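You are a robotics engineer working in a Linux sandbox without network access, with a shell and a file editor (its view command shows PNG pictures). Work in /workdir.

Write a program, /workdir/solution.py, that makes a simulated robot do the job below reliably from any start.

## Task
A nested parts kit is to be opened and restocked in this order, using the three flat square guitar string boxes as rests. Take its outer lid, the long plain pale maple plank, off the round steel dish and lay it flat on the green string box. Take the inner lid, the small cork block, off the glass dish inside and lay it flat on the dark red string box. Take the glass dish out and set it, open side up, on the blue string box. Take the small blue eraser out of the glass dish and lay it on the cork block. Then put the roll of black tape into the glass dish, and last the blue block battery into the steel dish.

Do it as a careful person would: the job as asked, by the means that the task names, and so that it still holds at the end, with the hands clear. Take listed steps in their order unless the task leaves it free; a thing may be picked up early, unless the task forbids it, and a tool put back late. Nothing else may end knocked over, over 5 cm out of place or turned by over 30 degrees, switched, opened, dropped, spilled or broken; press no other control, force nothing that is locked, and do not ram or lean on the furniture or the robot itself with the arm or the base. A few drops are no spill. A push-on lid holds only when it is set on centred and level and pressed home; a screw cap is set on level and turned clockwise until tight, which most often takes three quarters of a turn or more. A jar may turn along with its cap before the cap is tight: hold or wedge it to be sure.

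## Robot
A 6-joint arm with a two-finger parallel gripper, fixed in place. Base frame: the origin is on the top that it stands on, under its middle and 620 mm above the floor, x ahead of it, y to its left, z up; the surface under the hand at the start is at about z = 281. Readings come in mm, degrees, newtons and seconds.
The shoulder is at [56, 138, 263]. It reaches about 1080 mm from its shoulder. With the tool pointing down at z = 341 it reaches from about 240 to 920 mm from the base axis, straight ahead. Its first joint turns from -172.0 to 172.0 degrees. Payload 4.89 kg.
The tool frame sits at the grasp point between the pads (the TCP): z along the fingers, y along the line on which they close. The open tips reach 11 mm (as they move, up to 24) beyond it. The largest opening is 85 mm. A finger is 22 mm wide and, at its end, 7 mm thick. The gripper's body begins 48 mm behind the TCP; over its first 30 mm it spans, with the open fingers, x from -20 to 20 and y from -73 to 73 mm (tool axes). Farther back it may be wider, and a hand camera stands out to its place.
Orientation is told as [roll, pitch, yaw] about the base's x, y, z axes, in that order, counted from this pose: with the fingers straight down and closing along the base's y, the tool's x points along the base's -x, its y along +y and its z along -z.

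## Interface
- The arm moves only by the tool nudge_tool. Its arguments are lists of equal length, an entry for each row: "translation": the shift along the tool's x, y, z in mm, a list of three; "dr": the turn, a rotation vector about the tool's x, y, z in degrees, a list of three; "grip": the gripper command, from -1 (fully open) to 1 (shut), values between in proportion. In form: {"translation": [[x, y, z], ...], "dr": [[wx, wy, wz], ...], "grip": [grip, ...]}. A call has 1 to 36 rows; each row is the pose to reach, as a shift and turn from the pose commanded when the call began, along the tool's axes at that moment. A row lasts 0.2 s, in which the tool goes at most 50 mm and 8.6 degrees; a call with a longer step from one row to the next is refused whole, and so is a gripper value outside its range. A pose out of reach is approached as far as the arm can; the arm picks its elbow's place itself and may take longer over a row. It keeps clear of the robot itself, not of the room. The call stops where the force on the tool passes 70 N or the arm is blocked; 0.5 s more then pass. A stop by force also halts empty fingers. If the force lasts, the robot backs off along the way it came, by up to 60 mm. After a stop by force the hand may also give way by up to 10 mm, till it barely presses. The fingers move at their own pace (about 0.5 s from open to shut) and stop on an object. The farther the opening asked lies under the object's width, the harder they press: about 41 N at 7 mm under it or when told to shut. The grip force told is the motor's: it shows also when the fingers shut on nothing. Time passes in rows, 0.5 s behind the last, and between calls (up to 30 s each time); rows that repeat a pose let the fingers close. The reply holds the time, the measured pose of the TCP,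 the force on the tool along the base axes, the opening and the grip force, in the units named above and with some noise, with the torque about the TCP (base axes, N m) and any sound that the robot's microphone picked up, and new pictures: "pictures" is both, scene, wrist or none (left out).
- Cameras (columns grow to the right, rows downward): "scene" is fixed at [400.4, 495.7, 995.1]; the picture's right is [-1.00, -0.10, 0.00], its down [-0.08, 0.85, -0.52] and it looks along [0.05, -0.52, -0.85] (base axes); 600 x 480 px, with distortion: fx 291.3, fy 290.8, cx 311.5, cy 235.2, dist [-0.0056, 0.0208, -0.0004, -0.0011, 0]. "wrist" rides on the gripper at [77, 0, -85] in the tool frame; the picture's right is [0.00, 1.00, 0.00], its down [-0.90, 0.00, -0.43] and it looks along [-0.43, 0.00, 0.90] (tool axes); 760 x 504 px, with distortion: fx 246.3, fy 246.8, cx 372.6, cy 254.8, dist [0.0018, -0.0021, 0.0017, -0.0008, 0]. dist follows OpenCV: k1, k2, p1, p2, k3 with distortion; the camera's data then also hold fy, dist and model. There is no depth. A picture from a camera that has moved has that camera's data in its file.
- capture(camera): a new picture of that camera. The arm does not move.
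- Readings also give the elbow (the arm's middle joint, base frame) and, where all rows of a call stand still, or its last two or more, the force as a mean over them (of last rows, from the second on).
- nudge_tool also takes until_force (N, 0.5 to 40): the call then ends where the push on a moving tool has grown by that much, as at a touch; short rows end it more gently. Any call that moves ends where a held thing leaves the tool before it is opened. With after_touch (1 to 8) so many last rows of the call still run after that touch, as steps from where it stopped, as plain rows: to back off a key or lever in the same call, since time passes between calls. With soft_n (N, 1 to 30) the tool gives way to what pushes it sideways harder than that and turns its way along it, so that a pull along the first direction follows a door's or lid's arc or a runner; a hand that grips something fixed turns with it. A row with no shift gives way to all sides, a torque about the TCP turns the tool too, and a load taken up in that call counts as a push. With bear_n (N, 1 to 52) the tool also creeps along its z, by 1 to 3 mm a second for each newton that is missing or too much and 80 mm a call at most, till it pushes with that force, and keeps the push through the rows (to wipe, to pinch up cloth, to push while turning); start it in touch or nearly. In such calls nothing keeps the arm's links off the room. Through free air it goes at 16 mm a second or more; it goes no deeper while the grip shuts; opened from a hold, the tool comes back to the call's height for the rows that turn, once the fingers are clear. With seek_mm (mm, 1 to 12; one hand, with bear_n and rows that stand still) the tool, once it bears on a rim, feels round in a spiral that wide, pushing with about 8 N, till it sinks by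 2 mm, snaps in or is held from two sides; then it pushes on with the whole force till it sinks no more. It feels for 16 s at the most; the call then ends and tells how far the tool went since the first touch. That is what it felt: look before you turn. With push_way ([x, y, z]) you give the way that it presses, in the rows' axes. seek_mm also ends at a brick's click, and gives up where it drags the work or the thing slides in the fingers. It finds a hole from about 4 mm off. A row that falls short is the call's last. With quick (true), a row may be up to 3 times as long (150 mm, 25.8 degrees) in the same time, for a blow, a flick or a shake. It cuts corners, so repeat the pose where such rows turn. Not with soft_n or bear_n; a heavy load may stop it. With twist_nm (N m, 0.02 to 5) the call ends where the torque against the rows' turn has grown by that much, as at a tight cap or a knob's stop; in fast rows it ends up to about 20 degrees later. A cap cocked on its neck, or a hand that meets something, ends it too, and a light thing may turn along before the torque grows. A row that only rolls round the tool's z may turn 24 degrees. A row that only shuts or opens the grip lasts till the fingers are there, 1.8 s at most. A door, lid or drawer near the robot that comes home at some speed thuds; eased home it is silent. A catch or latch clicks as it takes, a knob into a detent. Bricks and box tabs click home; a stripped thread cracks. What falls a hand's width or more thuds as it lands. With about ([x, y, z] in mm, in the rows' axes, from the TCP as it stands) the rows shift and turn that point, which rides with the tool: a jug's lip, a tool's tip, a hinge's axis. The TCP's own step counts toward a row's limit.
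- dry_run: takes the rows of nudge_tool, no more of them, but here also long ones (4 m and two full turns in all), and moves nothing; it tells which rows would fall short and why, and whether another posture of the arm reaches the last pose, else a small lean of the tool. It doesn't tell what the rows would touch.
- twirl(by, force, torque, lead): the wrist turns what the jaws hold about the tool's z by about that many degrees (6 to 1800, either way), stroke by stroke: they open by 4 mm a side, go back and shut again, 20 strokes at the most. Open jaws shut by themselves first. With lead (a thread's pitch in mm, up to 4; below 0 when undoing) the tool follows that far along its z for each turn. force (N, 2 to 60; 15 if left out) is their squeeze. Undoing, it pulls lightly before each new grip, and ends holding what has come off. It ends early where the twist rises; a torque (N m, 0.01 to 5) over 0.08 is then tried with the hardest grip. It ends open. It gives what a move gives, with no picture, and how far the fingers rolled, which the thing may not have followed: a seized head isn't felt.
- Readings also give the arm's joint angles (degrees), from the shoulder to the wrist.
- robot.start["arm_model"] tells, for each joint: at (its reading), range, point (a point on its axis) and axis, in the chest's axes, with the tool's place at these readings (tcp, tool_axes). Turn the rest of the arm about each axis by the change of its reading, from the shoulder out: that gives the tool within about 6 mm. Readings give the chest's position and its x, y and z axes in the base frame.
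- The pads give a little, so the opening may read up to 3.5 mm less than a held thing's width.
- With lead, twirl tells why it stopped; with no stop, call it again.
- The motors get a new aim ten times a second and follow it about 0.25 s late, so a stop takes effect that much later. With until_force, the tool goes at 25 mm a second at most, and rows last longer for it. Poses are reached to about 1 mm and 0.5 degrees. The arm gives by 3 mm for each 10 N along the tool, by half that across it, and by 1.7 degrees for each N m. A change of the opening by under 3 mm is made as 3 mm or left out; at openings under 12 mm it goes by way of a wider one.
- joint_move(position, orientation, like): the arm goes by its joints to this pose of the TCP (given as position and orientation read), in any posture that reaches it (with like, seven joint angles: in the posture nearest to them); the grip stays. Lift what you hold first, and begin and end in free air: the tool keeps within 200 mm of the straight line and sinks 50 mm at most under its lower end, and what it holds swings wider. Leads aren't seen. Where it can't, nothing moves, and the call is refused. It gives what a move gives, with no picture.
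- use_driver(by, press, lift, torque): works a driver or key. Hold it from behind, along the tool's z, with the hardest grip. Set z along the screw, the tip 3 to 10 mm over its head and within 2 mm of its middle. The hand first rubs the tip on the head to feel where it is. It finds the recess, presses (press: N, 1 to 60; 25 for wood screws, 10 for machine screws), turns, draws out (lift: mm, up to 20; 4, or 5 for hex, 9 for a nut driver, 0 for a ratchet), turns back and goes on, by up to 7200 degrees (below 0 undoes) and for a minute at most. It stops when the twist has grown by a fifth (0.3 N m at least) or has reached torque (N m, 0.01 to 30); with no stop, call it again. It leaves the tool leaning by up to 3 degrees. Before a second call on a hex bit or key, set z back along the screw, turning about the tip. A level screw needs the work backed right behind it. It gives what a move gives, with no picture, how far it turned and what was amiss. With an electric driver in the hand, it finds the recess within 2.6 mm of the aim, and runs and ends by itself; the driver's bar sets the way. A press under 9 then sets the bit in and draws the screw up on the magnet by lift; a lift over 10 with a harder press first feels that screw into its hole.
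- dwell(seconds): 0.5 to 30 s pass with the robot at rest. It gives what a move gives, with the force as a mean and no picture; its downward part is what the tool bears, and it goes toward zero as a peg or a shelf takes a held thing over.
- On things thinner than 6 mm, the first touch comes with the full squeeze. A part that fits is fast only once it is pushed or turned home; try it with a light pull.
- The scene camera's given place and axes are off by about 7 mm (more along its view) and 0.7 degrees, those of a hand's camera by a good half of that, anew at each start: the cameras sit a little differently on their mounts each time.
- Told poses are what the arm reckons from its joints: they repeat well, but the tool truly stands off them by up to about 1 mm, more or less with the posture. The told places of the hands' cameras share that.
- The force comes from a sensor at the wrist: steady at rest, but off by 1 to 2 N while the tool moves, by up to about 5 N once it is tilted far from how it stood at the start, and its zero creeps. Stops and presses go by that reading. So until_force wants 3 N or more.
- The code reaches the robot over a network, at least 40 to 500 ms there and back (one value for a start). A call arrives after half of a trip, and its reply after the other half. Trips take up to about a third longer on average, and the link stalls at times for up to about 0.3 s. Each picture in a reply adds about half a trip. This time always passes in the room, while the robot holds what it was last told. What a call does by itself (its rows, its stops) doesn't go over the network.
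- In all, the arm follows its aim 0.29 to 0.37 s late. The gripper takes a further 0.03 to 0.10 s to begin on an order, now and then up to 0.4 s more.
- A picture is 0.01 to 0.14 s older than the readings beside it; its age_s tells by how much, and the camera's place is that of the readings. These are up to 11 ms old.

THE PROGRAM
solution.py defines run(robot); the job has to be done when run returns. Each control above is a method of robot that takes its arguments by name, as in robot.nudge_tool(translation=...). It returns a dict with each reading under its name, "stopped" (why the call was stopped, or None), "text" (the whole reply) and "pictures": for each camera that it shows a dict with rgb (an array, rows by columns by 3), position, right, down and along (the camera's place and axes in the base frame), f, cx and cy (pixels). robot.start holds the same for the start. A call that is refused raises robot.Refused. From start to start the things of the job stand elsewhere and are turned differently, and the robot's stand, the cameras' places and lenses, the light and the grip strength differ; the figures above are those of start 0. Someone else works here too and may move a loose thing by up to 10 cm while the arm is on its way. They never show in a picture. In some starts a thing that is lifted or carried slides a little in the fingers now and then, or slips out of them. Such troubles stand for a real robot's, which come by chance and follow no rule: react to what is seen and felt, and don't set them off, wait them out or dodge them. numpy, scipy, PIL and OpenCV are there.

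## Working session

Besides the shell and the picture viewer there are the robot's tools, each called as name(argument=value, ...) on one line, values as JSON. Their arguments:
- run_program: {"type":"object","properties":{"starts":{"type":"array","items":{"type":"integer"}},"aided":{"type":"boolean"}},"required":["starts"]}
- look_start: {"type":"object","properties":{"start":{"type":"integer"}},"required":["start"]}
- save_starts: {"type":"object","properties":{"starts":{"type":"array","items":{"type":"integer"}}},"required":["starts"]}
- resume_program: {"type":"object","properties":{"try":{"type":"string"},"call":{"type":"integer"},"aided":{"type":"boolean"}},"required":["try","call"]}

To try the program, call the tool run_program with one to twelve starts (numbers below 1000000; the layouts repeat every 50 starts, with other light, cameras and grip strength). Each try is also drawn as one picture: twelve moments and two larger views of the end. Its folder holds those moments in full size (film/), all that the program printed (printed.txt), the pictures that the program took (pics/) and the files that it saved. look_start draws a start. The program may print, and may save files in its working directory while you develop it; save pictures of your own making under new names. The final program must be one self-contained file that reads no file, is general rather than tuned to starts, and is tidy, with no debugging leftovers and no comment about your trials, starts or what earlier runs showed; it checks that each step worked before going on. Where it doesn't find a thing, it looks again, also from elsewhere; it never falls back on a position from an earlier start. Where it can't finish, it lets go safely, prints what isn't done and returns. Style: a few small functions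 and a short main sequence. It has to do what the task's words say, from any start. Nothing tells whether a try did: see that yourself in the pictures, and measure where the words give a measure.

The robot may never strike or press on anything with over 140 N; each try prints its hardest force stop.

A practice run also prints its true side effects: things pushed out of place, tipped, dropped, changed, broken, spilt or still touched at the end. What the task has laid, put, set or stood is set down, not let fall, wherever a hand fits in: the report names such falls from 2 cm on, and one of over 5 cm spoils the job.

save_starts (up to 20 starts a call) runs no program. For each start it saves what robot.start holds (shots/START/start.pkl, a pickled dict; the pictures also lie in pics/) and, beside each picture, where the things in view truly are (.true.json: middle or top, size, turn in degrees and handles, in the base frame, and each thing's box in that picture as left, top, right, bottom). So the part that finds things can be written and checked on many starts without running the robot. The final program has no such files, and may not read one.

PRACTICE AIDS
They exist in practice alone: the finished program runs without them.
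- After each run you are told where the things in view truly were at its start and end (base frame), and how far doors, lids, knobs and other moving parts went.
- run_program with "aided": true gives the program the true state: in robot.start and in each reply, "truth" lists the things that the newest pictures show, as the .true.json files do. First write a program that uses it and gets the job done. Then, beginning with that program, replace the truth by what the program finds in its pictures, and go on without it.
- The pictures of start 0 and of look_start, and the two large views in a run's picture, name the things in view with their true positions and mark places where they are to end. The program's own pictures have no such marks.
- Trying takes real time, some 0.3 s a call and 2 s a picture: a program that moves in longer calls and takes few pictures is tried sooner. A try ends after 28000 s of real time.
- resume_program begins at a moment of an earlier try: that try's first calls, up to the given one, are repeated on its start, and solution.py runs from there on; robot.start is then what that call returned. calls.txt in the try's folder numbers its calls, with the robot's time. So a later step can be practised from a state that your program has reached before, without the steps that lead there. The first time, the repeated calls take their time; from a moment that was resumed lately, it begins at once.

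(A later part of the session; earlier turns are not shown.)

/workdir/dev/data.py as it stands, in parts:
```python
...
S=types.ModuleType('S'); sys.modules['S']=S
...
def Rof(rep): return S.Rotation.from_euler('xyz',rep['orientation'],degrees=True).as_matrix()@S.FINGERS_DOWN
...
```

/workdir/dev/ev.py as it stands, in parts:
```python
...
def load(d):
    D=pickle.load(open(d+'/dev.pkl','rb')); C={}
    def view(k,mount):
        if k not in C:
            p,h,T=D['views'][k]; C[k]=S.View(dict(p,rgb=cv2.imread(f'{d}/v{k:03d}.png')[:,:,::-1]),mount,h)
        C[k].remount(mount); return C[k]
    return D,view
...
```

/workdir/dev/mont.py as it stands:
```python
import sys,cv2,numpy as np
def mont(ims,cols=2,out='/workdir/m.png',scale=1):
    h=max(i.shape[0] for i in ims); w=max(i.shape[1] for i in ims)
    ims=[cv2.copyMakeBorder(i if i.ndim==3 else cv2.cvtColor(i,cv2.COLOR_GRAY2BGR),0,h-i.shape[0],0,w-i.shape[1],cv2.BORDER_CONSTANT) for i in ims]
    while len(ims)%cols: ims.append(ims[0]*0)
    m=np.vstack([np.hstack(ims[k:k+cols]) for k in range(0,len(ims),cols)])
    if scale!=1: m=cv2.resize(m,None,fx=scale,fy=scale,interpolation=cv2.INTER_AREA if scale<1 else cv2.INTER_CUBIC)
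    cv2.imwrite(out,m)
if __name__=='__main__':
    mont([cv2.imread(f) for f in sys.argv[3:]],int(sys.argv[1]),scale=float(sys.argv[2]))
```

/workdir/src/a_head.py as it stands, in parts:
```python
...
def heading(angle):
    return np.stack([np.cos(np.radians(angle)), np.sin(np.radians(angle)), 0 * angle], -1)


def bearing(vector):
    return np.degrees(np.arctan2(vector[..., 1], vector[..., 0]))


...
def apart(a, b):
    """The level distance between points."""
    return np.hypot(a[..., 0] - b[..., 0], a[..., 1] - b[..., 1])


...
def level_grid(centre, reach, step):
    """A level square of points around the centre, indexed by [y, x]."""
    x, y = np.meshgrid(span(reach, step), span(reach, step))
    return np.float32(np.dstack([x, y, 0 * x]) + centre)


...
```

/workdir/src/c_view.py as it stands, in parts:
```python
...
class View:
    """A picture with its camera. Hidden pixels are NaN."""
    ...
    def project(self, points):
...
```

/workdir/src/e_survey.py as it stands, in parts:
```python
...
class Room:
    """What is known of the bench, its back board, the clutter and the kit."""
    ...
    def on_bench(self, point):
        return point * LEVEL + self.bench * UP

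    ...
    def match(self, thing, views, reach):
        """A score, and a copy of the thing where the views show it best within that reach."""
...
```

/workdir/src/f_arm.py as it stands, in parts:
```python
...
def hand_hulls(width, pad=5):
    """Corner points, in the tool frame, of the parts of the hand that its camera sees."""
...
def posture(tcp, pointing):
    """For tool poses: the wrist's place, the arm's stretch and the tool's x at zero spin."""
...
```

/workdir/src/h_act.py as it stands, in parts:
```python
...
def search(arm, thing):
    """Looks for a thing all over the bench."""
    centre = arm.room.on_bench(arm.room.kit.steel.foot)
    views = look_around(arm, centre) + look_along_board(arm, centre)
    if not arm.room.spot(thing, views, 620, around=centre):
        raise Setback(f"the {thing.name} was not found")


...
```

```bash
cd /workdir && cat dev/t5.py; cat dev/data.py; nproc; ls runs | head -80
```

```text
from data import *
import json
for i in range(40):
    s=pickle.load(open(f'/workdir/shots/{i}/start.pkl','rb')); T={t['name']:t for t in json.load(open(f'/workdir/shots/{i}/pics/000_scene.true.json'))['things']}
    v=S.View(s['pictures']['scene']); k=S.Kit(); o=[]; t0=time.time()
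    for th,n,z in ((k.plank,'maple blank',331),(k.green,'green string box',281),(k.red,'red string box',281),(k.blue,'blue string box',281)):
        th.foot=np.array([60,0,z*1.]); sc,f=S.best_fit(th,[(v,v.likeness(th.colour))],900,False)
        o.append('%s %.2f %4.0f |'%(n[:3],sc,S.apart(f.foot,np.array(T[n]['centre']))))
    print(i,*o,round(time.time()-t0,1))
import pickle,glob,os,sys,time,numpy as np,cv2,types,warnings
sys.path.insert(0,'/workdir/dev')
from mont import mont
np.set_printoptions(precision=1,suppress=True,linewidth=200)
S=types.ModuleType('S'); sys.modules['S']=S
exec(compile(''.join(open(f).read() for f in sorted(glob.glob('/workdir/src/*.py'))),'sol','exec'),S.__dict__)
def Rof(rep): return S.Rotation.from_euler('xyz',rep['orientation'],degrees=True).as_matrix()@S.FINGERS_DOWN
def survey(d,mount=np.zeros(6)):
    L=pickle.load(open(f'{d}/log.pkl','rb')); T=pickle.load(open(f'{d}/truth.pkl','rb'))
    return [S.View(x['pictures']['wrist'],mount,[c@Rof(x).T+x['position'] for c in S.hand_outlines(x['gripper_width'])]) for x in L[1:]],T
def show(v): 
    im=v.picture['rgb'][:,:,::-1].copy(); k=np.isnan(v.colour[...,0]); im[k]=im[k]//2+np.uint8([100,0,0]); return im
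2
003_start0
004_start0
005_start0
006_start1
006_start20
006_start25
006_start29
007_start28
008_start1
009_start0
009_start18
009_start26
009_start31
009_start34
009_start35
009_start7
009_start8
010_start7
011_start0
011_start1
011_start26
011_start27
011_start33
011_start8
012_start12
012_start15
012_start18
012_start2
012_start23
012_start28
012_start29
012_start3
012_start34
012_start4
012_start5
012_start6
```

```bash
cd /workdir && ls runs/012_start29 | grep -v '^v[0-9]' ; ls runs/012_start29/film; sed -n 188,196p runs/012_start29/calls.txt | cut -c1-400; python3 - <<'E'
import pickle,pprint
s=pickle.load(open('shots/29/start.pkl','rb'))
pprint.pprint(s['arm_model'],width=160)
print({k:v for k,v in s.items() if k not in('pictures','arm_model','text')})
E
python3 dev/mont.py 2 1 runs/012_start29/film/*09* runs/012_start29/film/*10* runs/012_start34/film/*09* runs/012_start34/film/*10*
```

```text
calls.txt
dev.pkl
dev.txt
film
film.png
pics
printed.txt
solution.py
00_0s.png
01_27s.png
02_59s.png
03_93s.png
04_156s.png
05_196s.png
06_245s.png
07_311s.png
08_389s.png
09_490s.png
10_617s.png
11_758s.png
188 404.7 s capture
189 406.9 s nudge_tool
190 408.2 s nudge_tool
191 411.6 s nudge_tool
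192 413.9 s nudge_tool
193 415.5 s nudge_tool
194 417.0 s nudge_tool
195 419.4 s nudge_tool
196 419.5 s capture
{'at': [30.48, -8.25, 0.0, 79.76, 71.54, 90.0, 30.53],
 'axis': [[0.0, 0.0, 1.0],
          [-0.5073, 0.8618, 0.0],
          [0.0, 0.0, 0.0],
          [-0.5073, 0.8618, 0.0],
          [0.5073, -0.8618, 0.0],
          [-0.8618, -0.5073, -0.0005],
          [0.0004, 0.0003, -1.0]],
 'point': [[60.0, 0.0, 0.0],
           [-10.0, 118.9, 0.0],
           [-10.0, 118.9, 0.0],
           [3.9, -24.9, 420.6],
           [324.3, 163.7, 545.0],
           [259.9, 273.1, 545.0],
           [346.1, 323.9, 445.0]],
 'range': [[-170.0, 170.0], [-95.0, 112.0], [0.0, 0.0], [2.0, 164.0], [-66.0, 273.0], [-170.0, 170.0], [-175.0, 175.0]],
 'slides': [False, False, False, False, False, False, False],
 'tcp': [346.1, 323.9, 303.0],
 'tool_axes': [[-1.0, 0.0007, -0.0004], [0.0007, 1.0, 0.0003], [0.0004, 0.0003, -1.0]]}
{'stopped': None, 'clock': 0.0, 'position': [346.5, 323.8, 565.9], 'orientation': [0.0, 0.0, -0.1], 'contact_force': [0.0, 0.0, 0.0], 'moment': [0.0, 0.0, 0.0], 'gripper_width': 85.2, 'grip_force': 0.1, 'joint angles': [30.5, -8.2, 0.0, 79.8, 71.5, 90.0, 30.5], 'elbow': [4.1, -25.0, 684.0], 'chest position': [0.0, -0.0, 262.9], 'chest axes': [[1.0, -0.0004, 0.0], [0.0004, 1.0, 0.0], [0.0, 0.0, 1.0]]}
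```

View /workdir/m.png

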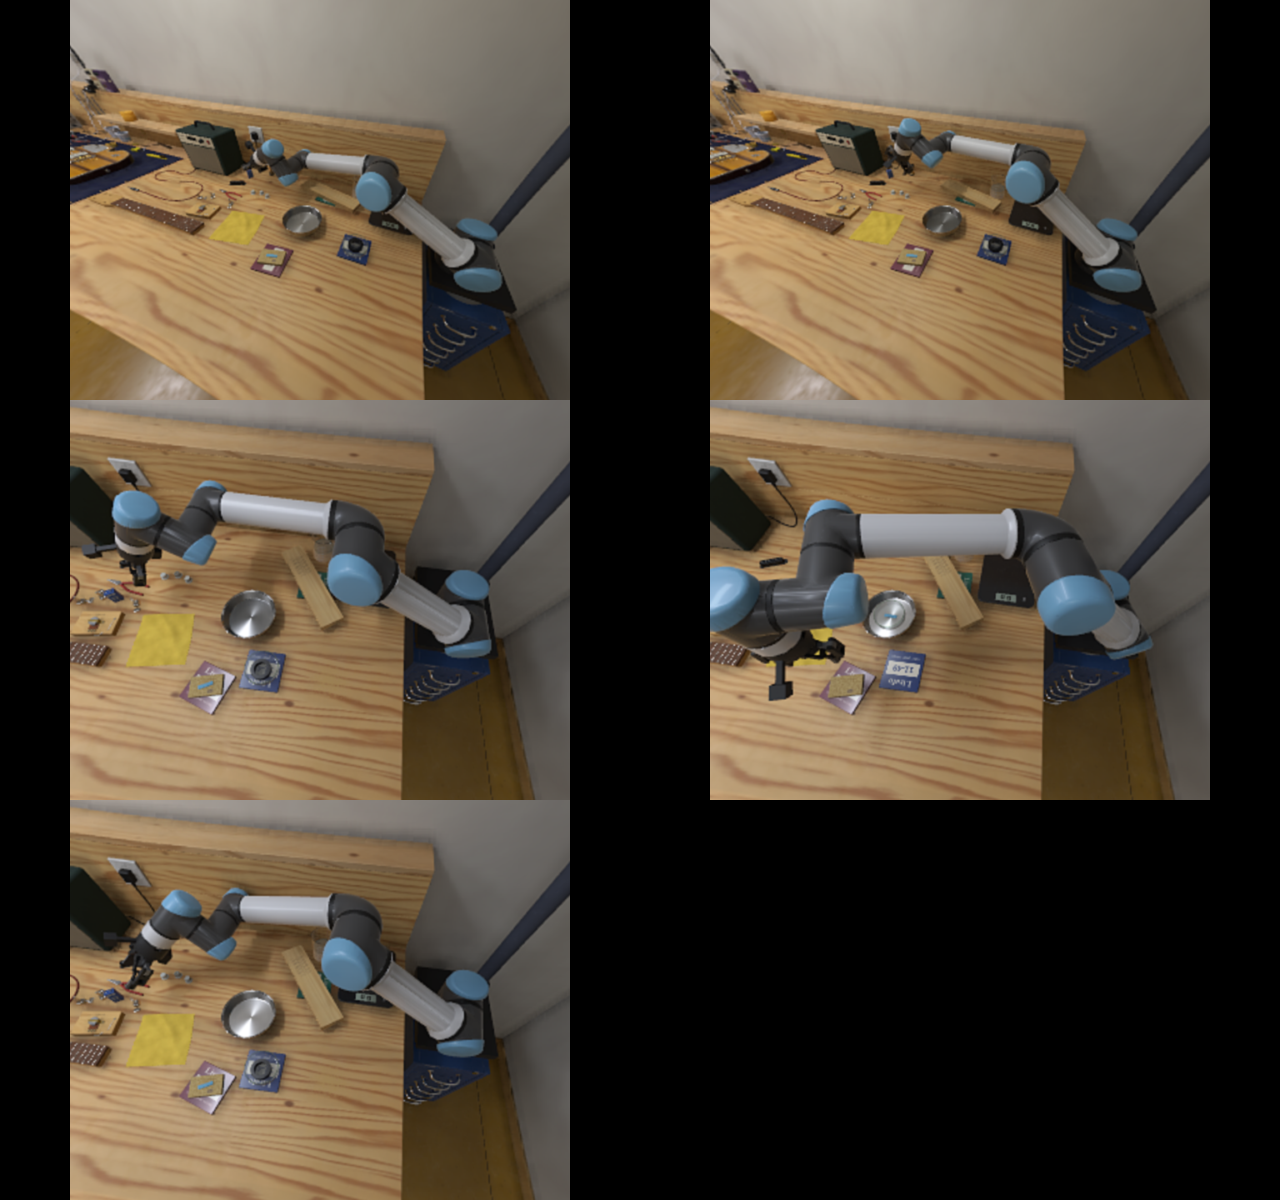

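```bash
cd /workdir/dev && cat > t6.py <<'E'
from data import *
import json,re
def elev(tcp,ori):
    ax=S.Rotation.from_euler('xyz',ori,True).as_matrix()@S.FINGERS_DOWN
    w,st,x=S.posture(np.array(tcp),ax[:,2])
    swing=np.degrees(np.arcsin(134/S.apart(w,S.SHOULDER))); b=S.bearing(w-S.SHOULDER)-swing
    w1=w+100*x-134*S.heading(b+90)
    e=np.degrees(np.arcsin((w1[2]-263)/st)+np.arccos(min(1,(425**2+st**2-392**2)/(2*425*st))))
    return round(st),round(b,1),round(e,1),round(w1[2])
for d in ('012_start29','012_start34','011_start27','012_start28'):
    print(d); P=pickle.load(open(f'../runs/{d}/dev.pkl','rb')); print(S.bearing(P['room'][1]),P['room'][2],P['end']['steel'])
    for l in open(f'../runs/{d}/dev.txt'):
        m=re.search(r'nudge.*?(\[.*?\]) (\[.*?\])',l)
        if m:
            r=elev(eval(m[1]),eval(m[2]))
            if r[2]<30 and ('blocked' in l or d[-2:] in('27','28')): print('  ',m[1],r,'blocked' in l)
for i in range(40):
    T={t['name']:t for t in json.load(open(f'/workdir/shots/{i}/pics/000_scene.true.json'))['things']}
    if i==0: print(T.keys())
    print(i,*['%s %s'%(n[:6],np.array(T[n]['centre'][:2]).round()) for n in T if n in('steel parts dish','block battery','black insulating tape') or 'scale' in n or 'bench' in n], round(S.apart(np.array(T['block battery']['centre']),S.SHOULDER)) if 'block battery' in T else '')
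E
python3 t6.py
```

```text
012_start29
90.0 -145.77500305175778 ((148, 148, 42), array([679.3, 197.9, 280.9]), np.float64(0.0))
   [1091.0, -8.5, 348.9] (790, np.float64(-5.3), np.float64(24.7), 407) True
   [1085.4, -5.8, 350.5] (791, np.float64(-4.0), np.float64(24.6), 409) True
   [1091.8, -6.8, 348.0] (790, np.float64(-5.3), np.float64(24.6), 406) True
   [1087.2, -5.0, 347.5] (792, np.float64(-4.0), np.float64(24.1), 406) True
   [1091.5, -7.1, 349.5] (790, np.float64(-5.1), np.float64(24.5), 406) True
   [1086.8, -6.0, 347.6] (792, np.float64(-4.1), np.float64(24.1), 408) True
   [1092.4, -6.5, 345.6] (791, np.float64(-5.2), np.float64(24.3), 405) True
   [1087.6, -6.6, 346.6] (792, np.float64(-4.2), np.float64(24.1), 406) True
   [1091.6, -6.7, 345.6] (789, np.float64(-5.2), np.float64(24.6), 403) True
   [1086.6, -4.8, 348.4] (792, np.float64(-3.9), np.float64(24.1), 406) True
012_start34
90.0 -145.94282836914059 ((148, 148, 42), array([678.4, 198.4, 281.1]), np.float64(0.0))
   [1077.8, 186.0, 340.5] (792, np.float64(-3.7), np.float64(24.0), 405) True
   [1078.1, 186.4, 340.8] (791, np.float64(-3.6), np.float64(24.1), 404) True
   [1078.4, 185.9, 341.6] (792, np.float64(-3.7), np.float64(24.0), 405) True
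   [1077.4, 184.8, 342.2] (792, np.float64(-4.0), np.float64(24.1), 406) True
   [1077.2, 184.0, 340.2] (793, np.float64(-4.0), np.float64(24.0), 407) True
   [1078.1, 185.4, 340.3] (792, np.float64(-3.8), np.float64(24.0), 405) True
   [1077.6, 185.3, 339.8] (792, np.float64(-3.8), np.float64(24.1), 405) True
   [1077.5, 185.9, 341.5] (792, np.float64(-3.8), np.float64(24.1), 406) True
   [1078.2, 185.3, 341.2] (791, np.float64(-3.8), np.float64(24.1), 405) True
   [1078.6, 186.2, 341.2] (792, np.float64(-3.6), np.float64(24.1), 406) True
011_start27
90.0 -145.63782456438173 ((148, 148, 42), array([679.9, 199.2, 280.5]), np.float64(0.0))
   [1070.3, 215.2, 324.9] (802, np.float64(7.3), np.float64(21.3), 414) False
   [1070.3, 215.2, 325.1] (802, np.float64(7.3), np.float64(21.3), 414) False
012_start28
90.0 -147.01236877441403 ((148, 148, 42), array([681.3, 198.7, 281.5]), np.float64(0.0))
dict_keys(['maple blank', 'green string box', 'red string box', 'glass dish', 'blue string box', 'black insulating tape', 'block battery', 'steel parts dish', 'kitchen scale tare button', 'kitchen scale', 'lab beaker'])
0 black  [743.  39.] block  [946.  12.] steel  [680. 200.] kitche [305.  86.] kitche [360.   0.] 886
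1 black  [792. -47.] block  [962. -33.] steel  [680. 200.] kitche [360.   0.] kitche [305.  86.] 903
2 black  [788.  67.] block  [1002.   36.] steel  [680. 200.] kitche [360.   0.] kitche [305.  86.] 943
3 black  [ 207. -836.] block  [  17. -848.] steel  [ 250. -680.] kitche [ 136. -305.] kitche [  50. -360.] 849
4 black  [831.  -9.] block  [926. -66.] steel  [680. 150.] kitche [305.  36.] kitche [360. -50.] 869
5 black  [938. 161.] block  [981.  -3.] steel  [680. 200.] kitche [305.  86.] kitche [360.   0.] 921
6 black  [916.  -5.] block  [1057.   -2.] steel  [680. 200.] kitche [360.   0.] kitche [305.  86.] 997
7 black  [856.  11.] block  [926.  28.] steel  [680. 200.] kitche [360.   0.] kitche [305.  86.] 866
8 black  [  -7. -914.] block  [ 116. -804.] steel  [ 250. -680.] kitche [ 136. -305.] kitche [  50. -360.] 806
9 black  [917.  16.] block  [931. 176.] steel  [680. 200.] kitche [305.  86.] kitche [360.   0.] 889
10 black  [829.  96.] block  [930.  12.] steel  [680. 200.] kitche [360.   0.] kitche [305.  86.] 870
11 black  [817. -21.] block  [1042.   39.] steel  [680. 150.] kitche [360. -50.] kitche [305.  36.] 983
12 black  [798.  13.] block  [905.   4.] steel  [680. 150.] kitche [305.  36.] kitche [360. -50.] 845
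13 black  [797. 178.] block  [815.  55.] steel  [680. 200.] kitche [305.  86.] kitche [360.   0.] 757
14 black  [909. 166.] block  [910. -61.] steel  [680. 200.] kitche [305.  86.] kitche [360.   0.] 852
15 black  [807.  80.] block  [960. 142.] steel  [680. 200.] kitche [305.  86.] kitche [360.   0.] 911
16 black  [950. -21.] block  [781.  74.] steel  [680. 200.] kitche [305.  86.] kitche [360.   0.] 725
17 black  [834.  49.] block  [794. 281.] steel  [680. 200.] kitche [360.   0.] kitche [305.  86.] 786
18 black  [   45. -1005.] block  [  -4. -924.] steel  [ 250. -680.] kitche [  50. -360.] kitche [ 136. -305.] 926
19 black  [971.  14.] block  [971. 137.] steel  [680. 200.] kitche [305.  86.] 921
20 black  [ 196. -809.] block  [  91. -931.] steel  [ 250. -680.] 932
21 black  [727.  53.] block  [1016.   22.] steel  [680. 200.] kitche [305.  86.] 956
22 black  [928. 177.] block  [976.  14.] steel  [680. 200.] kitche [305.  86.] kitche [360.   0.] 916
23 black  [907. -15.] block  [844.  28.] steel  [680. 200.] kitche [360.   0.] kitche [305.  86.] 784
24 black  [964. -14.] block  [812.   6.] steel  [680. 200.] kitche [360.   0.] kitche [305.  86.] 752
25 black  [500. 750.] steel  [339. 622.] kitche [155. 276.] kitche [255. 255.] 
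26 black  [669. 686.] block  [580. 664.] steel  [339. 622.] kitche [255. 255.] kitche [155. 277.] 843
27 black  [845. -20.] block  [1078.  214.] steel  [680. 200.] kitche [305.  86.] kitche [360.   0.] 1040
28 black  [957.  28.] block  [861.  93.] steel  [680. 200.] kitche [305.  86.] kitche [360.   0.] 806
29 black  [865.   3.] block  [1108.  -14.] steel  [680. 200.] kitche [305.  86.] kitche [360.   0.] 1048
30 black  [826. -42.] block  [923. -39.] steel  [680. 150.] kitche [305.  36.] kitche [360. -50.] 864
31 black  [886.  33.] block  [1101.  -16.] steel  [680. 200.] kitche [305.  86.] kitche [360.   0.] 1041
32 black  [846.  55.] block  [763.  61.] steel  [680. 200.] kitche [360.   0.] kitche [305.  86.] 706
33 black  [862. 119.] block  [1001.   -8.] steel  [680. 200.] kitche [360.   0.] kitche [305.  86.] 941
34 black  [943.  34.] block  [1098.  198.] steel  [680. 200.] kitche [305.  86.] kitche [360.   0.] 1057
35 black  [864.  78.] block  [1100.  159.] steel  [680. 150.] kitche [360. -50.] kitche [305.  36.] 1052
36 black  [968. -27.] block  [1052.   -6.] steel  [680. 150.] kitche [305.  36.] kitche [360. -50.] 992
37 black  [ 211. -833.] block  [  93. -894.] steel  [ 250. -680.] kitche [ 136. -305.] kitche [  50. -360.] 895
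38 black  [  62. -846.] block  [ 232. -981.] steel  [ 250. -680.] kitche [ 136. -305.] kitche [  50. -360.] 996
39 black  [895.  37.] block  [1012.   16.] steel  [680. 200.] kitche [305.  86.] kitche [360.   0.] 952
```

```bash
cd /workdir/dev && cat > t7.py <<'E'
from data import *
import json
ims=[]
for i in (34,35,38,26):
    s=pickle.load(open(f'/workdir/shots/{i}/start.pkl','rb')); T={t['name']:t for t in json.load(open(f'/workdir/shots/{i}/pics/000_scene.true.json'))['things']}
    print(T['kitchen scale'],T['lab beaker'])
    for cam in ('scene','wrist'):
        v=S.View(s['pictures'][cam]); c=np.array([*T['kitchen scale']['centre'][:2],281.]); g=S.level_grid(c,400,2)
        im=cv2.remap(v.picture['rgb'][:,:,::-1].copy(),*v.project(g),cv2.INTER_LINEAR)
        for k in range(0,401,50): im[k,::4]=255; im[::4,k]=255
        ims.append(im[::-1])
cv2.imwrite('../m.png',np.vstack([np.hstack(ims[0::2]),np.hstack(ims[1::2])]))
E
python3 t7.py
```

```text
Traceback (most recent call last):
  File "/workdir/dev/t7.py", line 6, in <module>
    print(T['kitchen scale'],T['lab beaker'])
                             ~^^^^^^^^^^^^^^
KeyError: 'lab beaker'
```

View /workdir/m.png

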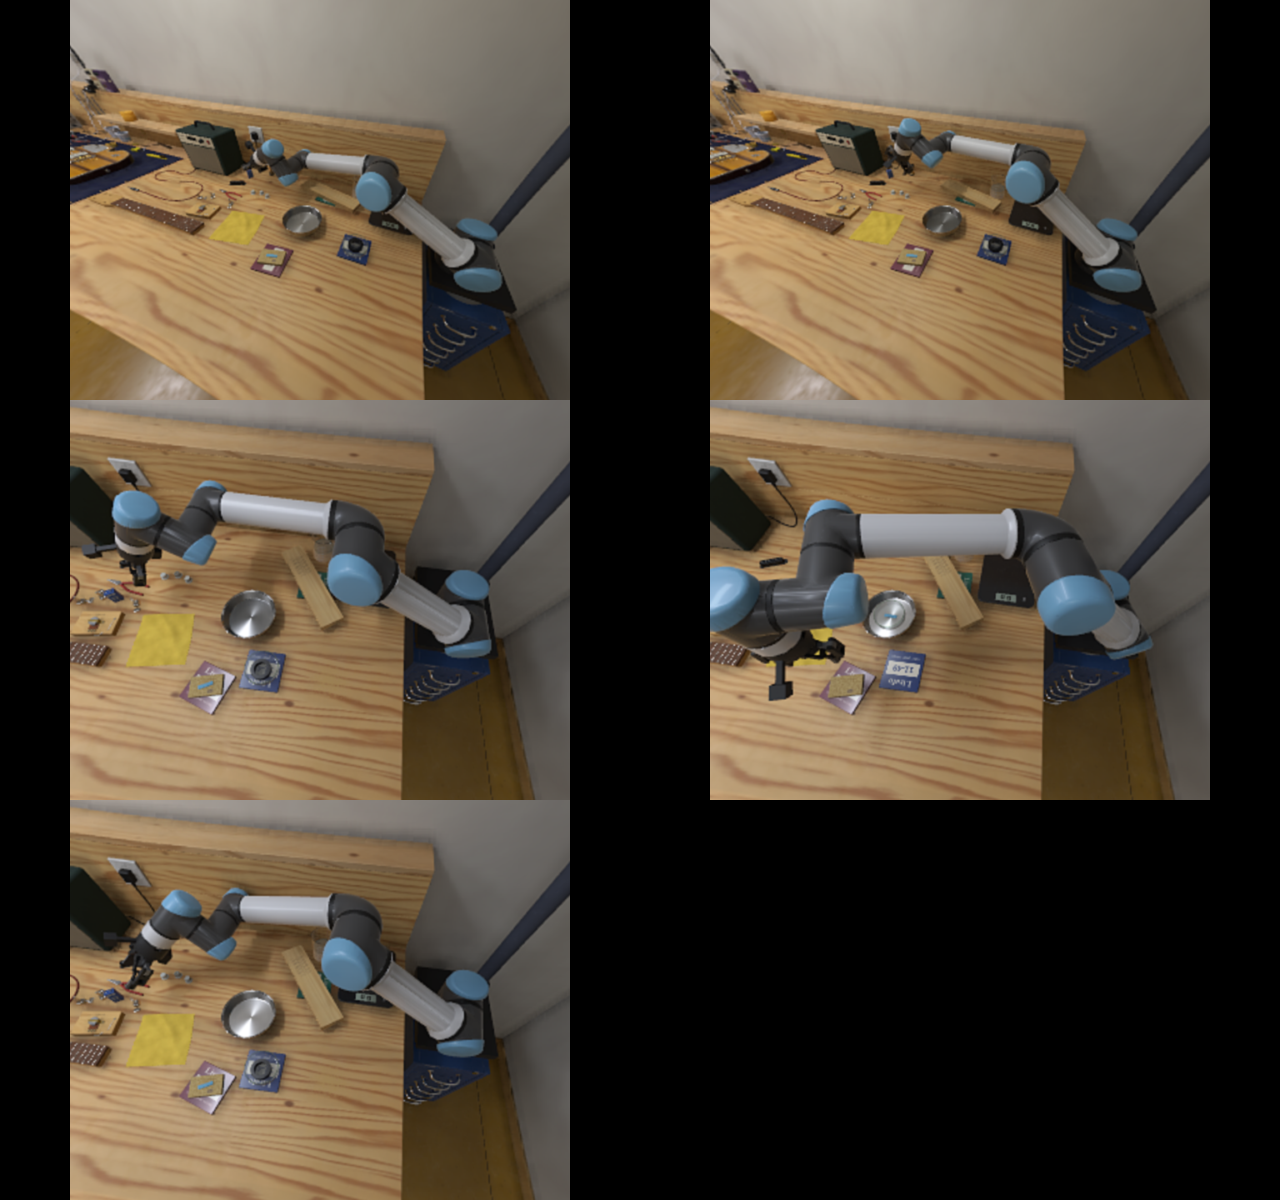

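```bash
cd /workdir/dev && sed -i "s/T\['lab beaker'\]/T.get('lab beaker')/" t7.py && python3 t7.py
```

```text
{'name': 'kitchen scale', 'centre': [360.0, 0.0, 290.0], 'size': [170.0, 220.0, 18.0], 'yaw': 180.0, 'tilt': 0, 'foot_top_z': [281.0, 299.0], 'box': [321, 175, 391, 250]} None
{'name': 'kitchen scale', 'centre': [360.0, -50.0, 290.0], 'size': [170.0, 220.0, 18.0], 'yaw': 180.0, 'tilt': 0, 'foot_top_z': [281.0, 299.0], 'box': [427, 267, 524, 357]} {'name': 'lab beaker', 'centre': [515.0, -120.0, 329.0], 'size': [75.0, 71.0, 95.0], 'yaw': 180.0, 'tilt': 0, 'foot_top_z': [281.0, 376.0], 'box': [429, 232, 465, 269]}
{'name': 'kitchen scale', 'centre': [50.0, -360.0, 290.0], 'size': [170.0, 220.0, 18.0], 'yaw': 90.0, 'tilt': 0, 'foot_top_z': [281.0, 299.0], 'box': [207, 219, 284, 294]} None
{'name': 'kitchen scale', 'centre': [255.0, 255.0, 290.0], 'size': [170.0, 220.0, 18.0], 'yaw': -135.0, 'tilt': 0, 'foot_top_z': [281.0, 299.0], 'box': [311, 141, 376, 206]} {'name': 'lab beaker', 'centre': [414.0, 315.0, 329.0], 'size': [75.0, 71.0, 95.0], 'yaw': -135.0, 'tilt': 0, 'foot_top_z': [281.0, 376.0], 'box': [285, 151, 307, 183]}
```

View /workdir/m.png

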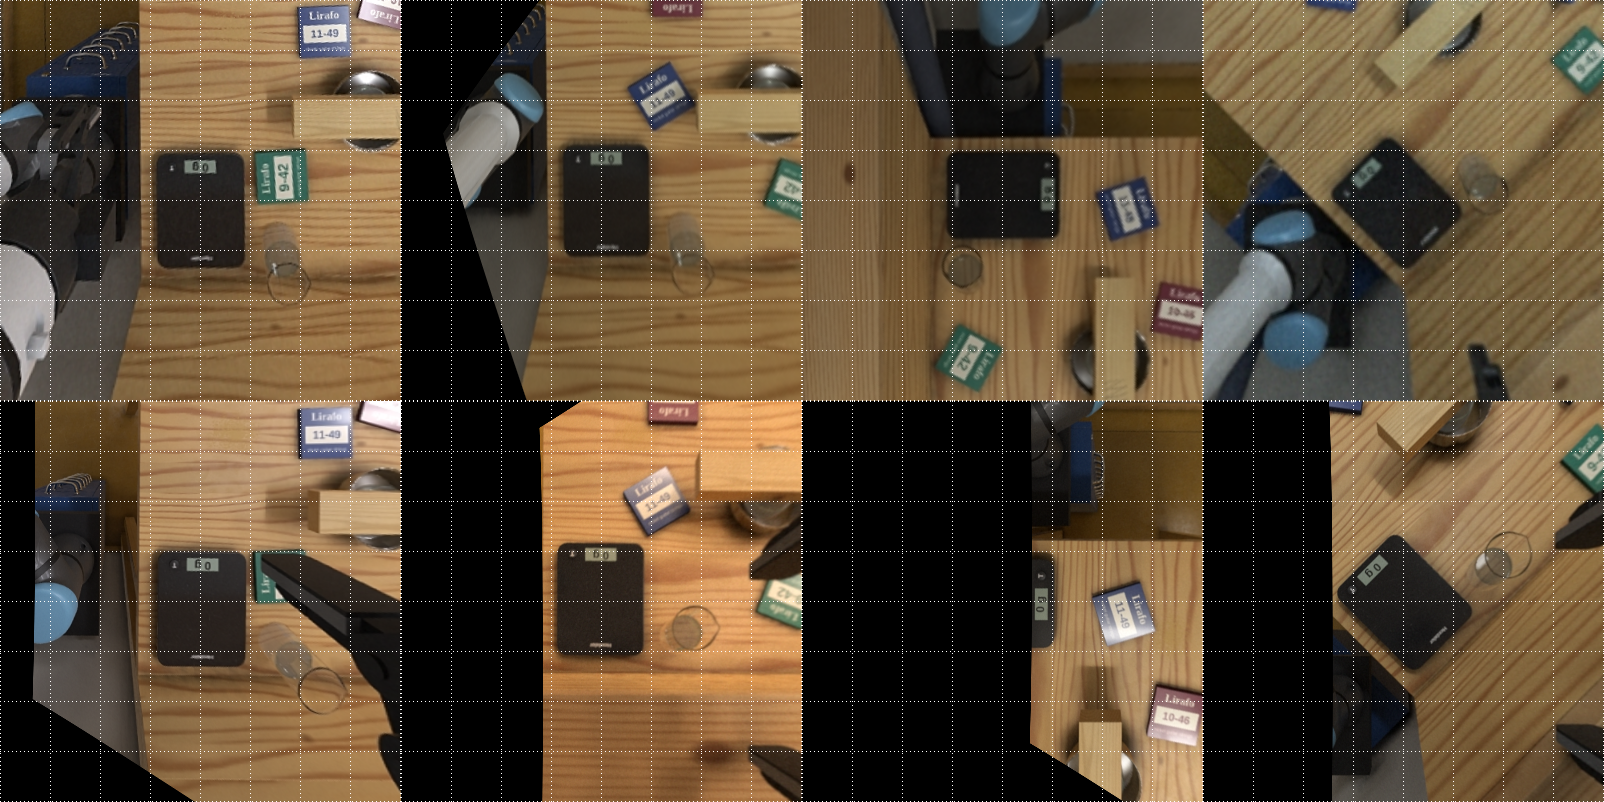

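save_starts(starts=[50,51,52,53,54,55,56,57,58,59,60,61,62,63,64,65,66,67,68,69])

```text
shots/50: start.pkl, pics/000_scene.true.json, pics/000_wrist.true.json
shots/51: start.pkl, pics/000_scene.true.json, pics/000_wrist.true.json
shots/52: start.pkl, pics/000_scene.true.json, pics/000_wrist.true.json
shots/53: start.pkl, pics/000_scene.true.json, pics/000_wrist.true.json
shots/54: start.pkl, pics/000_scene.true.json, pics/000_wrist.true.json
shots/55: start.pkl, pics/000_scene.true.json, pics/000_wrist.true.json
shots/56: start.pkl, pics/000_scene.true.json, pics/000_wrist.true.json
shots/57: start.pkl, pics/000_scene.true.json, pics/000_wrist.true.json
shots/58: start.pkl, pics/000_scene.true.json, pics/000_wrist.true.json
shots/59: start.pkl, pics/000_scene.true.json, pics/000_wrist.true.json
shots/60: start.pkl, pics/000_scene.true.json, pics/000_wrist.true.json
shots/61: start.pkl, pics/000_scene.true.json, pics/000_wrist.true.json
shots/62: start.pkl, pics/000_scene.true.json, pics/000_wrist.true.json
shots/63: start.pkl, pics/000_scene.true.json, pics/000_wrist.true.json
shots/64: start.pkl, pics/000_scene.true.json, pics/000_wrist.true.json
shots/65: start.pkl, pics/000_scene.true.json, pics/000_wrist.true.json
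shots/66: start.pkl, pics/000_scene.true.json, pics/000_wrist.true.json
shots/67: start.pkl, pics/000_scene.true.json, pics/000_wrist.true.json
shots/68: start.pkl, pics/000_scene.true.json, pics/000_wrist.true.json
shots/69: start.pkl, pics/000_scene.true.json, pics/000_wrist.true.json
```

save_starts(starts=[70,71,72,73,74,75,76,77,78,79,80,81,82,83,84,85,86,87,88,89])

```text
shots/70: start.pkl, pics/000_scene.true.json, pics/000_wrist.true.json
shots/71: start.pkl, pics/000_scene.true.json, pics/000_wrist.true.json
shots/72: start.pkl, pics/000_scene.true.json, pics/000_wrist.true.json
shots/73: start.pkl, pics/000_scene.true.json, pics/000_wrist.true.json
shots/74: start.pkl, pics/000_scene.true.json, pics/000_wrist.true.json
shots/75: start.pkl, pics/000_scene.true.json, pics/000_wrist.true.json
shots/76: start.pkl, pics/000_scene.true.json, pics/000_wrist.true.json
shots/77: start.pkl, pics/000_scene.true.json, pics/000_wrist.true.json
shots/78: start.pkl, pics/000_scene.true.json, pics/000_wrist.true.json
shots/79: start.pkl, pics/000_scene.true.json, pics/000_wrist.true.json
shots/80: start.pkl, pics/000_scene.true.json, pics/000_wrist.true.json
shots/81: start.pkl, pics/000_scene.true.json, pics/000_wrist.true.json
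shots/82: start.pkl, pics/000_scene.true.json, pics/000_wrist.true.json
shots/83: start.pkl, pics/000_scene.true.json, pics/000_wrist.true.json
shots/84: start.pkl, pics/000_scene.true.json, pics/000_wrist.true.json
shots/85: start.pkl, pics/000_scene.true.json, pics/000_wrist.true.json
shots/86: start.pkl, pics/000_scene.true.json, pics/000_wrist.true.json
shots/87: start.pkl, pics/000_scene.true.json, pics/000_wrist.true.json
shots/88: start.pkl, pics/000_scene.true.json, pics/000_wrist.true.json
shots/89: start.pkl, pics/000_scene.true.json, pics/000_wrist.true.json
```

```bash
cd /workdir/dev && cat > t5.py <<'E'
from data import *
import json
for i in list(range(40))+list(range(50,90)):
    s=pickle.load(open(f'/workdir/shots/{i}/start.pkl','rb')); T={t['name']:t for c in ('scene','wrist') for t in json.load(open(f'/workdir/shots/{i}/pics/000_{c}.true.json'))['things']}
    r=S.Room(); k=r.kit; o=[]; t0=time.time(); tcp=np.array(s['position'])
    vs=[S.View(s['pictures']['scene']),S.View(s['pictures']['wrist'],np.zeros(6),[h@Rof(s).T+tcp for h in S.hand_hulls(85)])]
    for v in vs:
      for th,n in ((k.green,'green string box'),(k.red,'red string box'),(k.blue,'blue string box')):
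        sc,f=r.match(S.replace(th,foot=r.on_bench(tcp)),[v],700); d=S.apart(f.foot,np.array(T[n]['centre']))
        o.append('%.2f%s'%(sc,' ' if d<50 else 'X'))
      o.append('|')
    c=np.array(T['steel parts dish']['centre'])
    print(i,*o,round(S.apart(tcp,c)),round(S.apart(tcp,S.SHOULDER)),round(tcp[2]),[round(S.apart(c,np.array(T[n+' string box']['centre']))) for n in('green','red','blue')])
E
python3 t5.py
```

```text
0 0.74  0.47  0.64  | 0.02X 0.12X 0.60  | 324 333 598 [284, 180, 263]
1 0.53  0.61  0.54  | 0.52  0.56  0.72  | 251 415 548 [291, 195, 211]
2 0.66  0.36  0.68  | 0.82  0.68  0.60  | 335 416 592 [269, 185, 354]
3 0.75  0.84  0.45  | 0.78  0.91  0.80  | 267 470 538 [173, 211, 198]
4 0.63  0.69  0.65  | 0.04X 0.57  0.83  | 266 422 573 [295, 165, 318]
5 0.60  0.65  0.61  | 0.13  0.25  0.76  | 331 335 613 [247, 163, 336]
6 0.77  0.86  0.50  | 0.89  0.80  0.38  | 315 415 572 [212, 205, 152]
7 0.67  0.39  0.68  | 0.90  0.75  0.85  | 266 400 582 [159, 173, 328]
8 0.77  0.87  0.33  | 0.80  0.73  0.48  | 358 359 587 [232, 189, 149]
9 0.60  0.88  0.59  | 0.05X 0.27X 0.60  | 290 425 554 [222, 183, 222]
10 0.66  0.57  0.58  | 0.75  0.88  0.87  | 247 415 595 [242, 191, 340]
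11 0.64  0.77  0.58  | 0.70  0.84  0.60  | 279 421 601 [203, 187, 258]
12 0.61  0.77  0.47  | 0.71  0.12  0.71  | 223 416 546 [184, 167, 250]
13 0.72  0.91  0.80  | 0.55  0.09X 0.56  | 323 333 584 [248, 193, 284]
14 0.78  0.43  0.57  | 0.67  0.06X 0.49  | 327 329 618 [200, 166, 190]
15 0.55  0.42  0.41  | 0.03X 0.45  0.45  | 267 385 548 [330, 162, 154]
16 0.51  0.72  0.59  | 0.12X 0.55  0.50  | 358 432 553 [283, 157, 238]
17 0.82  0.63  0.68  | 0.68  0.63  0.55  | 417 330 578 [288, 160, 315]
18 0.79  0.81  0.62  | 0.79  0.63  0.59  | 260 462 514 [228, 213, 297]
19 0.69  0.91  0.72  | 0.16X 0.59  0.41  | 423 350 639 [296, 143, 286]
20 0.14X 0.41  0.34  | 0.17X 0.02X 0.22X | 727 406 532 [287, 172, 188]
21 0.66  0.45  0.49  | 0.22X 0.53  0.46  | 447 353 616 [261, 159, 217]
22 0.61  0.45  0.58  | 0.13X 0.28X 0.39  | 398 345 611 [289, 163, 260]
23 0.68  0.28  0.65  | 0.83  0.92  0.63  | 334 415 609 [297, 205, 248]
24 0.60  0.60  0.56  | 0.70  0.31  0.50  | 396 329 623 [189, 169, 220]
25 0.80  0.66  0.65  | 0.67  0.52  0.62  | 368 384 575 [248, 196, 234]
26 0.60  0.56  0.46  | 0.38  0.55  0.49  | 429 337 587 [308, 173, 223]
27 0.66  0.84  0.54  | 0.86  0.22X 0.53  | 329 329 620 [234, 195, 247]
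28 0.80  0.79  0.58  | 0.22X 0.22  0.37  | 389 345 600 [201, 207, 200]
29 0.53  0.83  0.48  | 0.30  0.59  0.60  | 356 432 566 [210, 176, 223]
30 0.63  0.83  0.57  | 0.96  0.54  0.72  | 219 468 533 [184, 184, 220]
31 0.77  0.27X 0.55  | 0.69  0.09  0.49  | 339 337 627 [190, 213, 195]
32 0.77  0.51  0.71  | 0.61  0.64  0.55  | 400 329 625 [243, 168, 303]
33 0.62  0.80  0.42  | 0.62  0.66  0.46  | 404 329 636 [326, 154, 164]
34 0.84  0.70  0.59  | 0.13X 0.32X 0.45  | 424 350 616 [215, 208, 160]
35 0.63  0.90  0.54  | 0.44  0.70  0.35  | 390 445 594 [199, 273, 209]
36 0.49  0.67  0.35  | 0.05X 0.81  0.69  | 268 422 563 [187, 243, 206]
37 0.69  0.84  0.58  | 0.09X 0.80  0.62  | 337 436 545 [212, 211, 228]
38 0.79  0.70  0.44  | 0.09X 0.60  0.58  | 484 339 584 [268, 177, 299]
39 0.62  0.87  0.66  | 0.04X 0.35  0.87  | 215 475 532 [162, 215, 242]
50 0.68  0.86  0.70  | 0.49  0.72  0.51  | 418 418 624 [284, 180, 263]
51 0.69  0.90  0.64  | 0.59  0.55  0.38  | 405 329 638 [292, 195, 211]
52 0.55  0.39  0.54  | 0.27X 0.29  0.55  | 470 445 548 [269, 185, 354]
53 0.84  0.65  0.40  | 0.37  0.75  0.62  | 378 432 577 [173, 211, 198]
54 0.60  0.91  0.78  | 0.10X 0.56  0.65  | 355 339 627 [295, 165, 318]
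55 0.60  0.86  0.64  | 0.09X 0.06X 0.74  | 347 339 625 [247, 163, 336]
56 0.50  0.77  0.46  | 0.18X 0.06X 0.50  | 411 348 590 [212, 205, 152]
57 0.72  0.53  0.59  | 0.10X 0.60  0.76  | 353 405 560 [159, 173, 328]
58 0.78  0.79  0.37  | 0.12X 0.60  0.52  | 415 428 571 [232, 189, 149]
59 0.57  0.32  0.52  | 0.08X 0.46  0.56  | 300 426 572 [222, 183, 222]
60 0.51  0.84  0.69  | 0.20X 0.86  0.62  | 424 406 593 [242, 191, 340]
61 0.76  0.92  0.70  | 0.42  0.89  0.59  | 377 418 643 [203, 187, 258]
62 0.51  0.75  0.52  | 0.72  0.21  0.69  | 259 421 551 [184, 167, 250]
63 0.72  0.45  0.71  | 0.88  0.92  0.71  | 324 415 578 [248, 193, 284]
64 0.72  0.62  0.61  | 0.08X 0.34X 0.51  | 462 356 583 [200, 166, 190]
65 0.67  0.48  0.49  | 0.71  0.72  0.45  | 416 418 611 [330, 162, 154]
66 0.75  0.70  0.56  | 0.08X 0.35X 0.42  | 446 353 642 [283, 157, 238]
67 0.71  0.96  0.77  | 0.82  0.71  0.52  | 397 424 644 [288, 160, 315]
68 0.87  0.86  0.63  | 0.75  0.49  0.79  | 287 432 589 [228, 213, 297]
69 0.57  0.86  0.55  | 0.18X 0.54  0.46  | 389 344 635 [296, 143, 286]
70 0.69  0.88  0.44  | 0.62  0.63  0.53  | 294 419 576 [287, 172, 188]
71 0.73  0.56  0.64  | 0.13X 0.43  0.43  | 495 361 599 [261, 159, 217]
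72 0.63  0.42  0.50  | 0.20X 0.58  0.45  | 444 354 608 [289, 163, 260]
73 0.59  0.49  0.54  | 0.02X 0.36  0.73  | 215 474 532 [297, 205, 248]
74 0.65  0.70  0.59  | 0.59  0.50  0.33  | 267 419 552 [189, 169, 220]
75 0.81  0.83  0.52  | 0.63  0.85  0.70  | 338 352 642 [247, 196, 234]
76 0.81  0.92  0.59  | 0.23X 0.28  0.56  | 381 386 604 [308, 173, 223]
77 0.48  0.76  0.44  | 0.80  0.65  0.49  | 272 409 532 [234, 195, 247]
78 0.65  0.71  0.34  | 0.59  0.17  0.81  | 269 411 532 [201, 207, 200]
79 0.64  0.65  0.56  | 0.50  0.66  0.51  | 426 418 644 [210, 176, 223]
80 0.48  0.65  0.45  | 0.70  0.54  0.62  | 219 468 532 [184, 184, 220]
81 0.71  0.48  0.58  | 0.59  0.03X 0.54  | 323 333 637 [190, 213, 195]
82 0.72  0.83  0.64  | 0.12X 0.34X 0.51  | 411 348 600 [243, 168, 303]
83 0.80  0.47  0.55  | 0.43  0.69  0.64  | 241 415 547 [326, 154, 164]
84 0.65  0.79  0.56  | 0.63  0.29  0.53  | 445 442 539 [215, 208, 160]
85 0.66  0.89  0.54  | 0.80  0.72  0.66  | 306 415 600 [199, 273, 209]
86 0.58  0.89  0.55  | 0.67  0.70  0.58  | 384 330 642 [187, 243, 206]
87 0.78  0.81  0.56  | 0.10X 0.95  0.67  | 355 434 577 [212, 211, 228]
88 0.77  0.78  0.43  | 0.72  0.75  0.69  | 360 358 622 [268, 177, 299]
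89 0.70  0.51  0.54  | 0.18X 0.51  0.48  | 458 355 616 [162, 215, 242]
```

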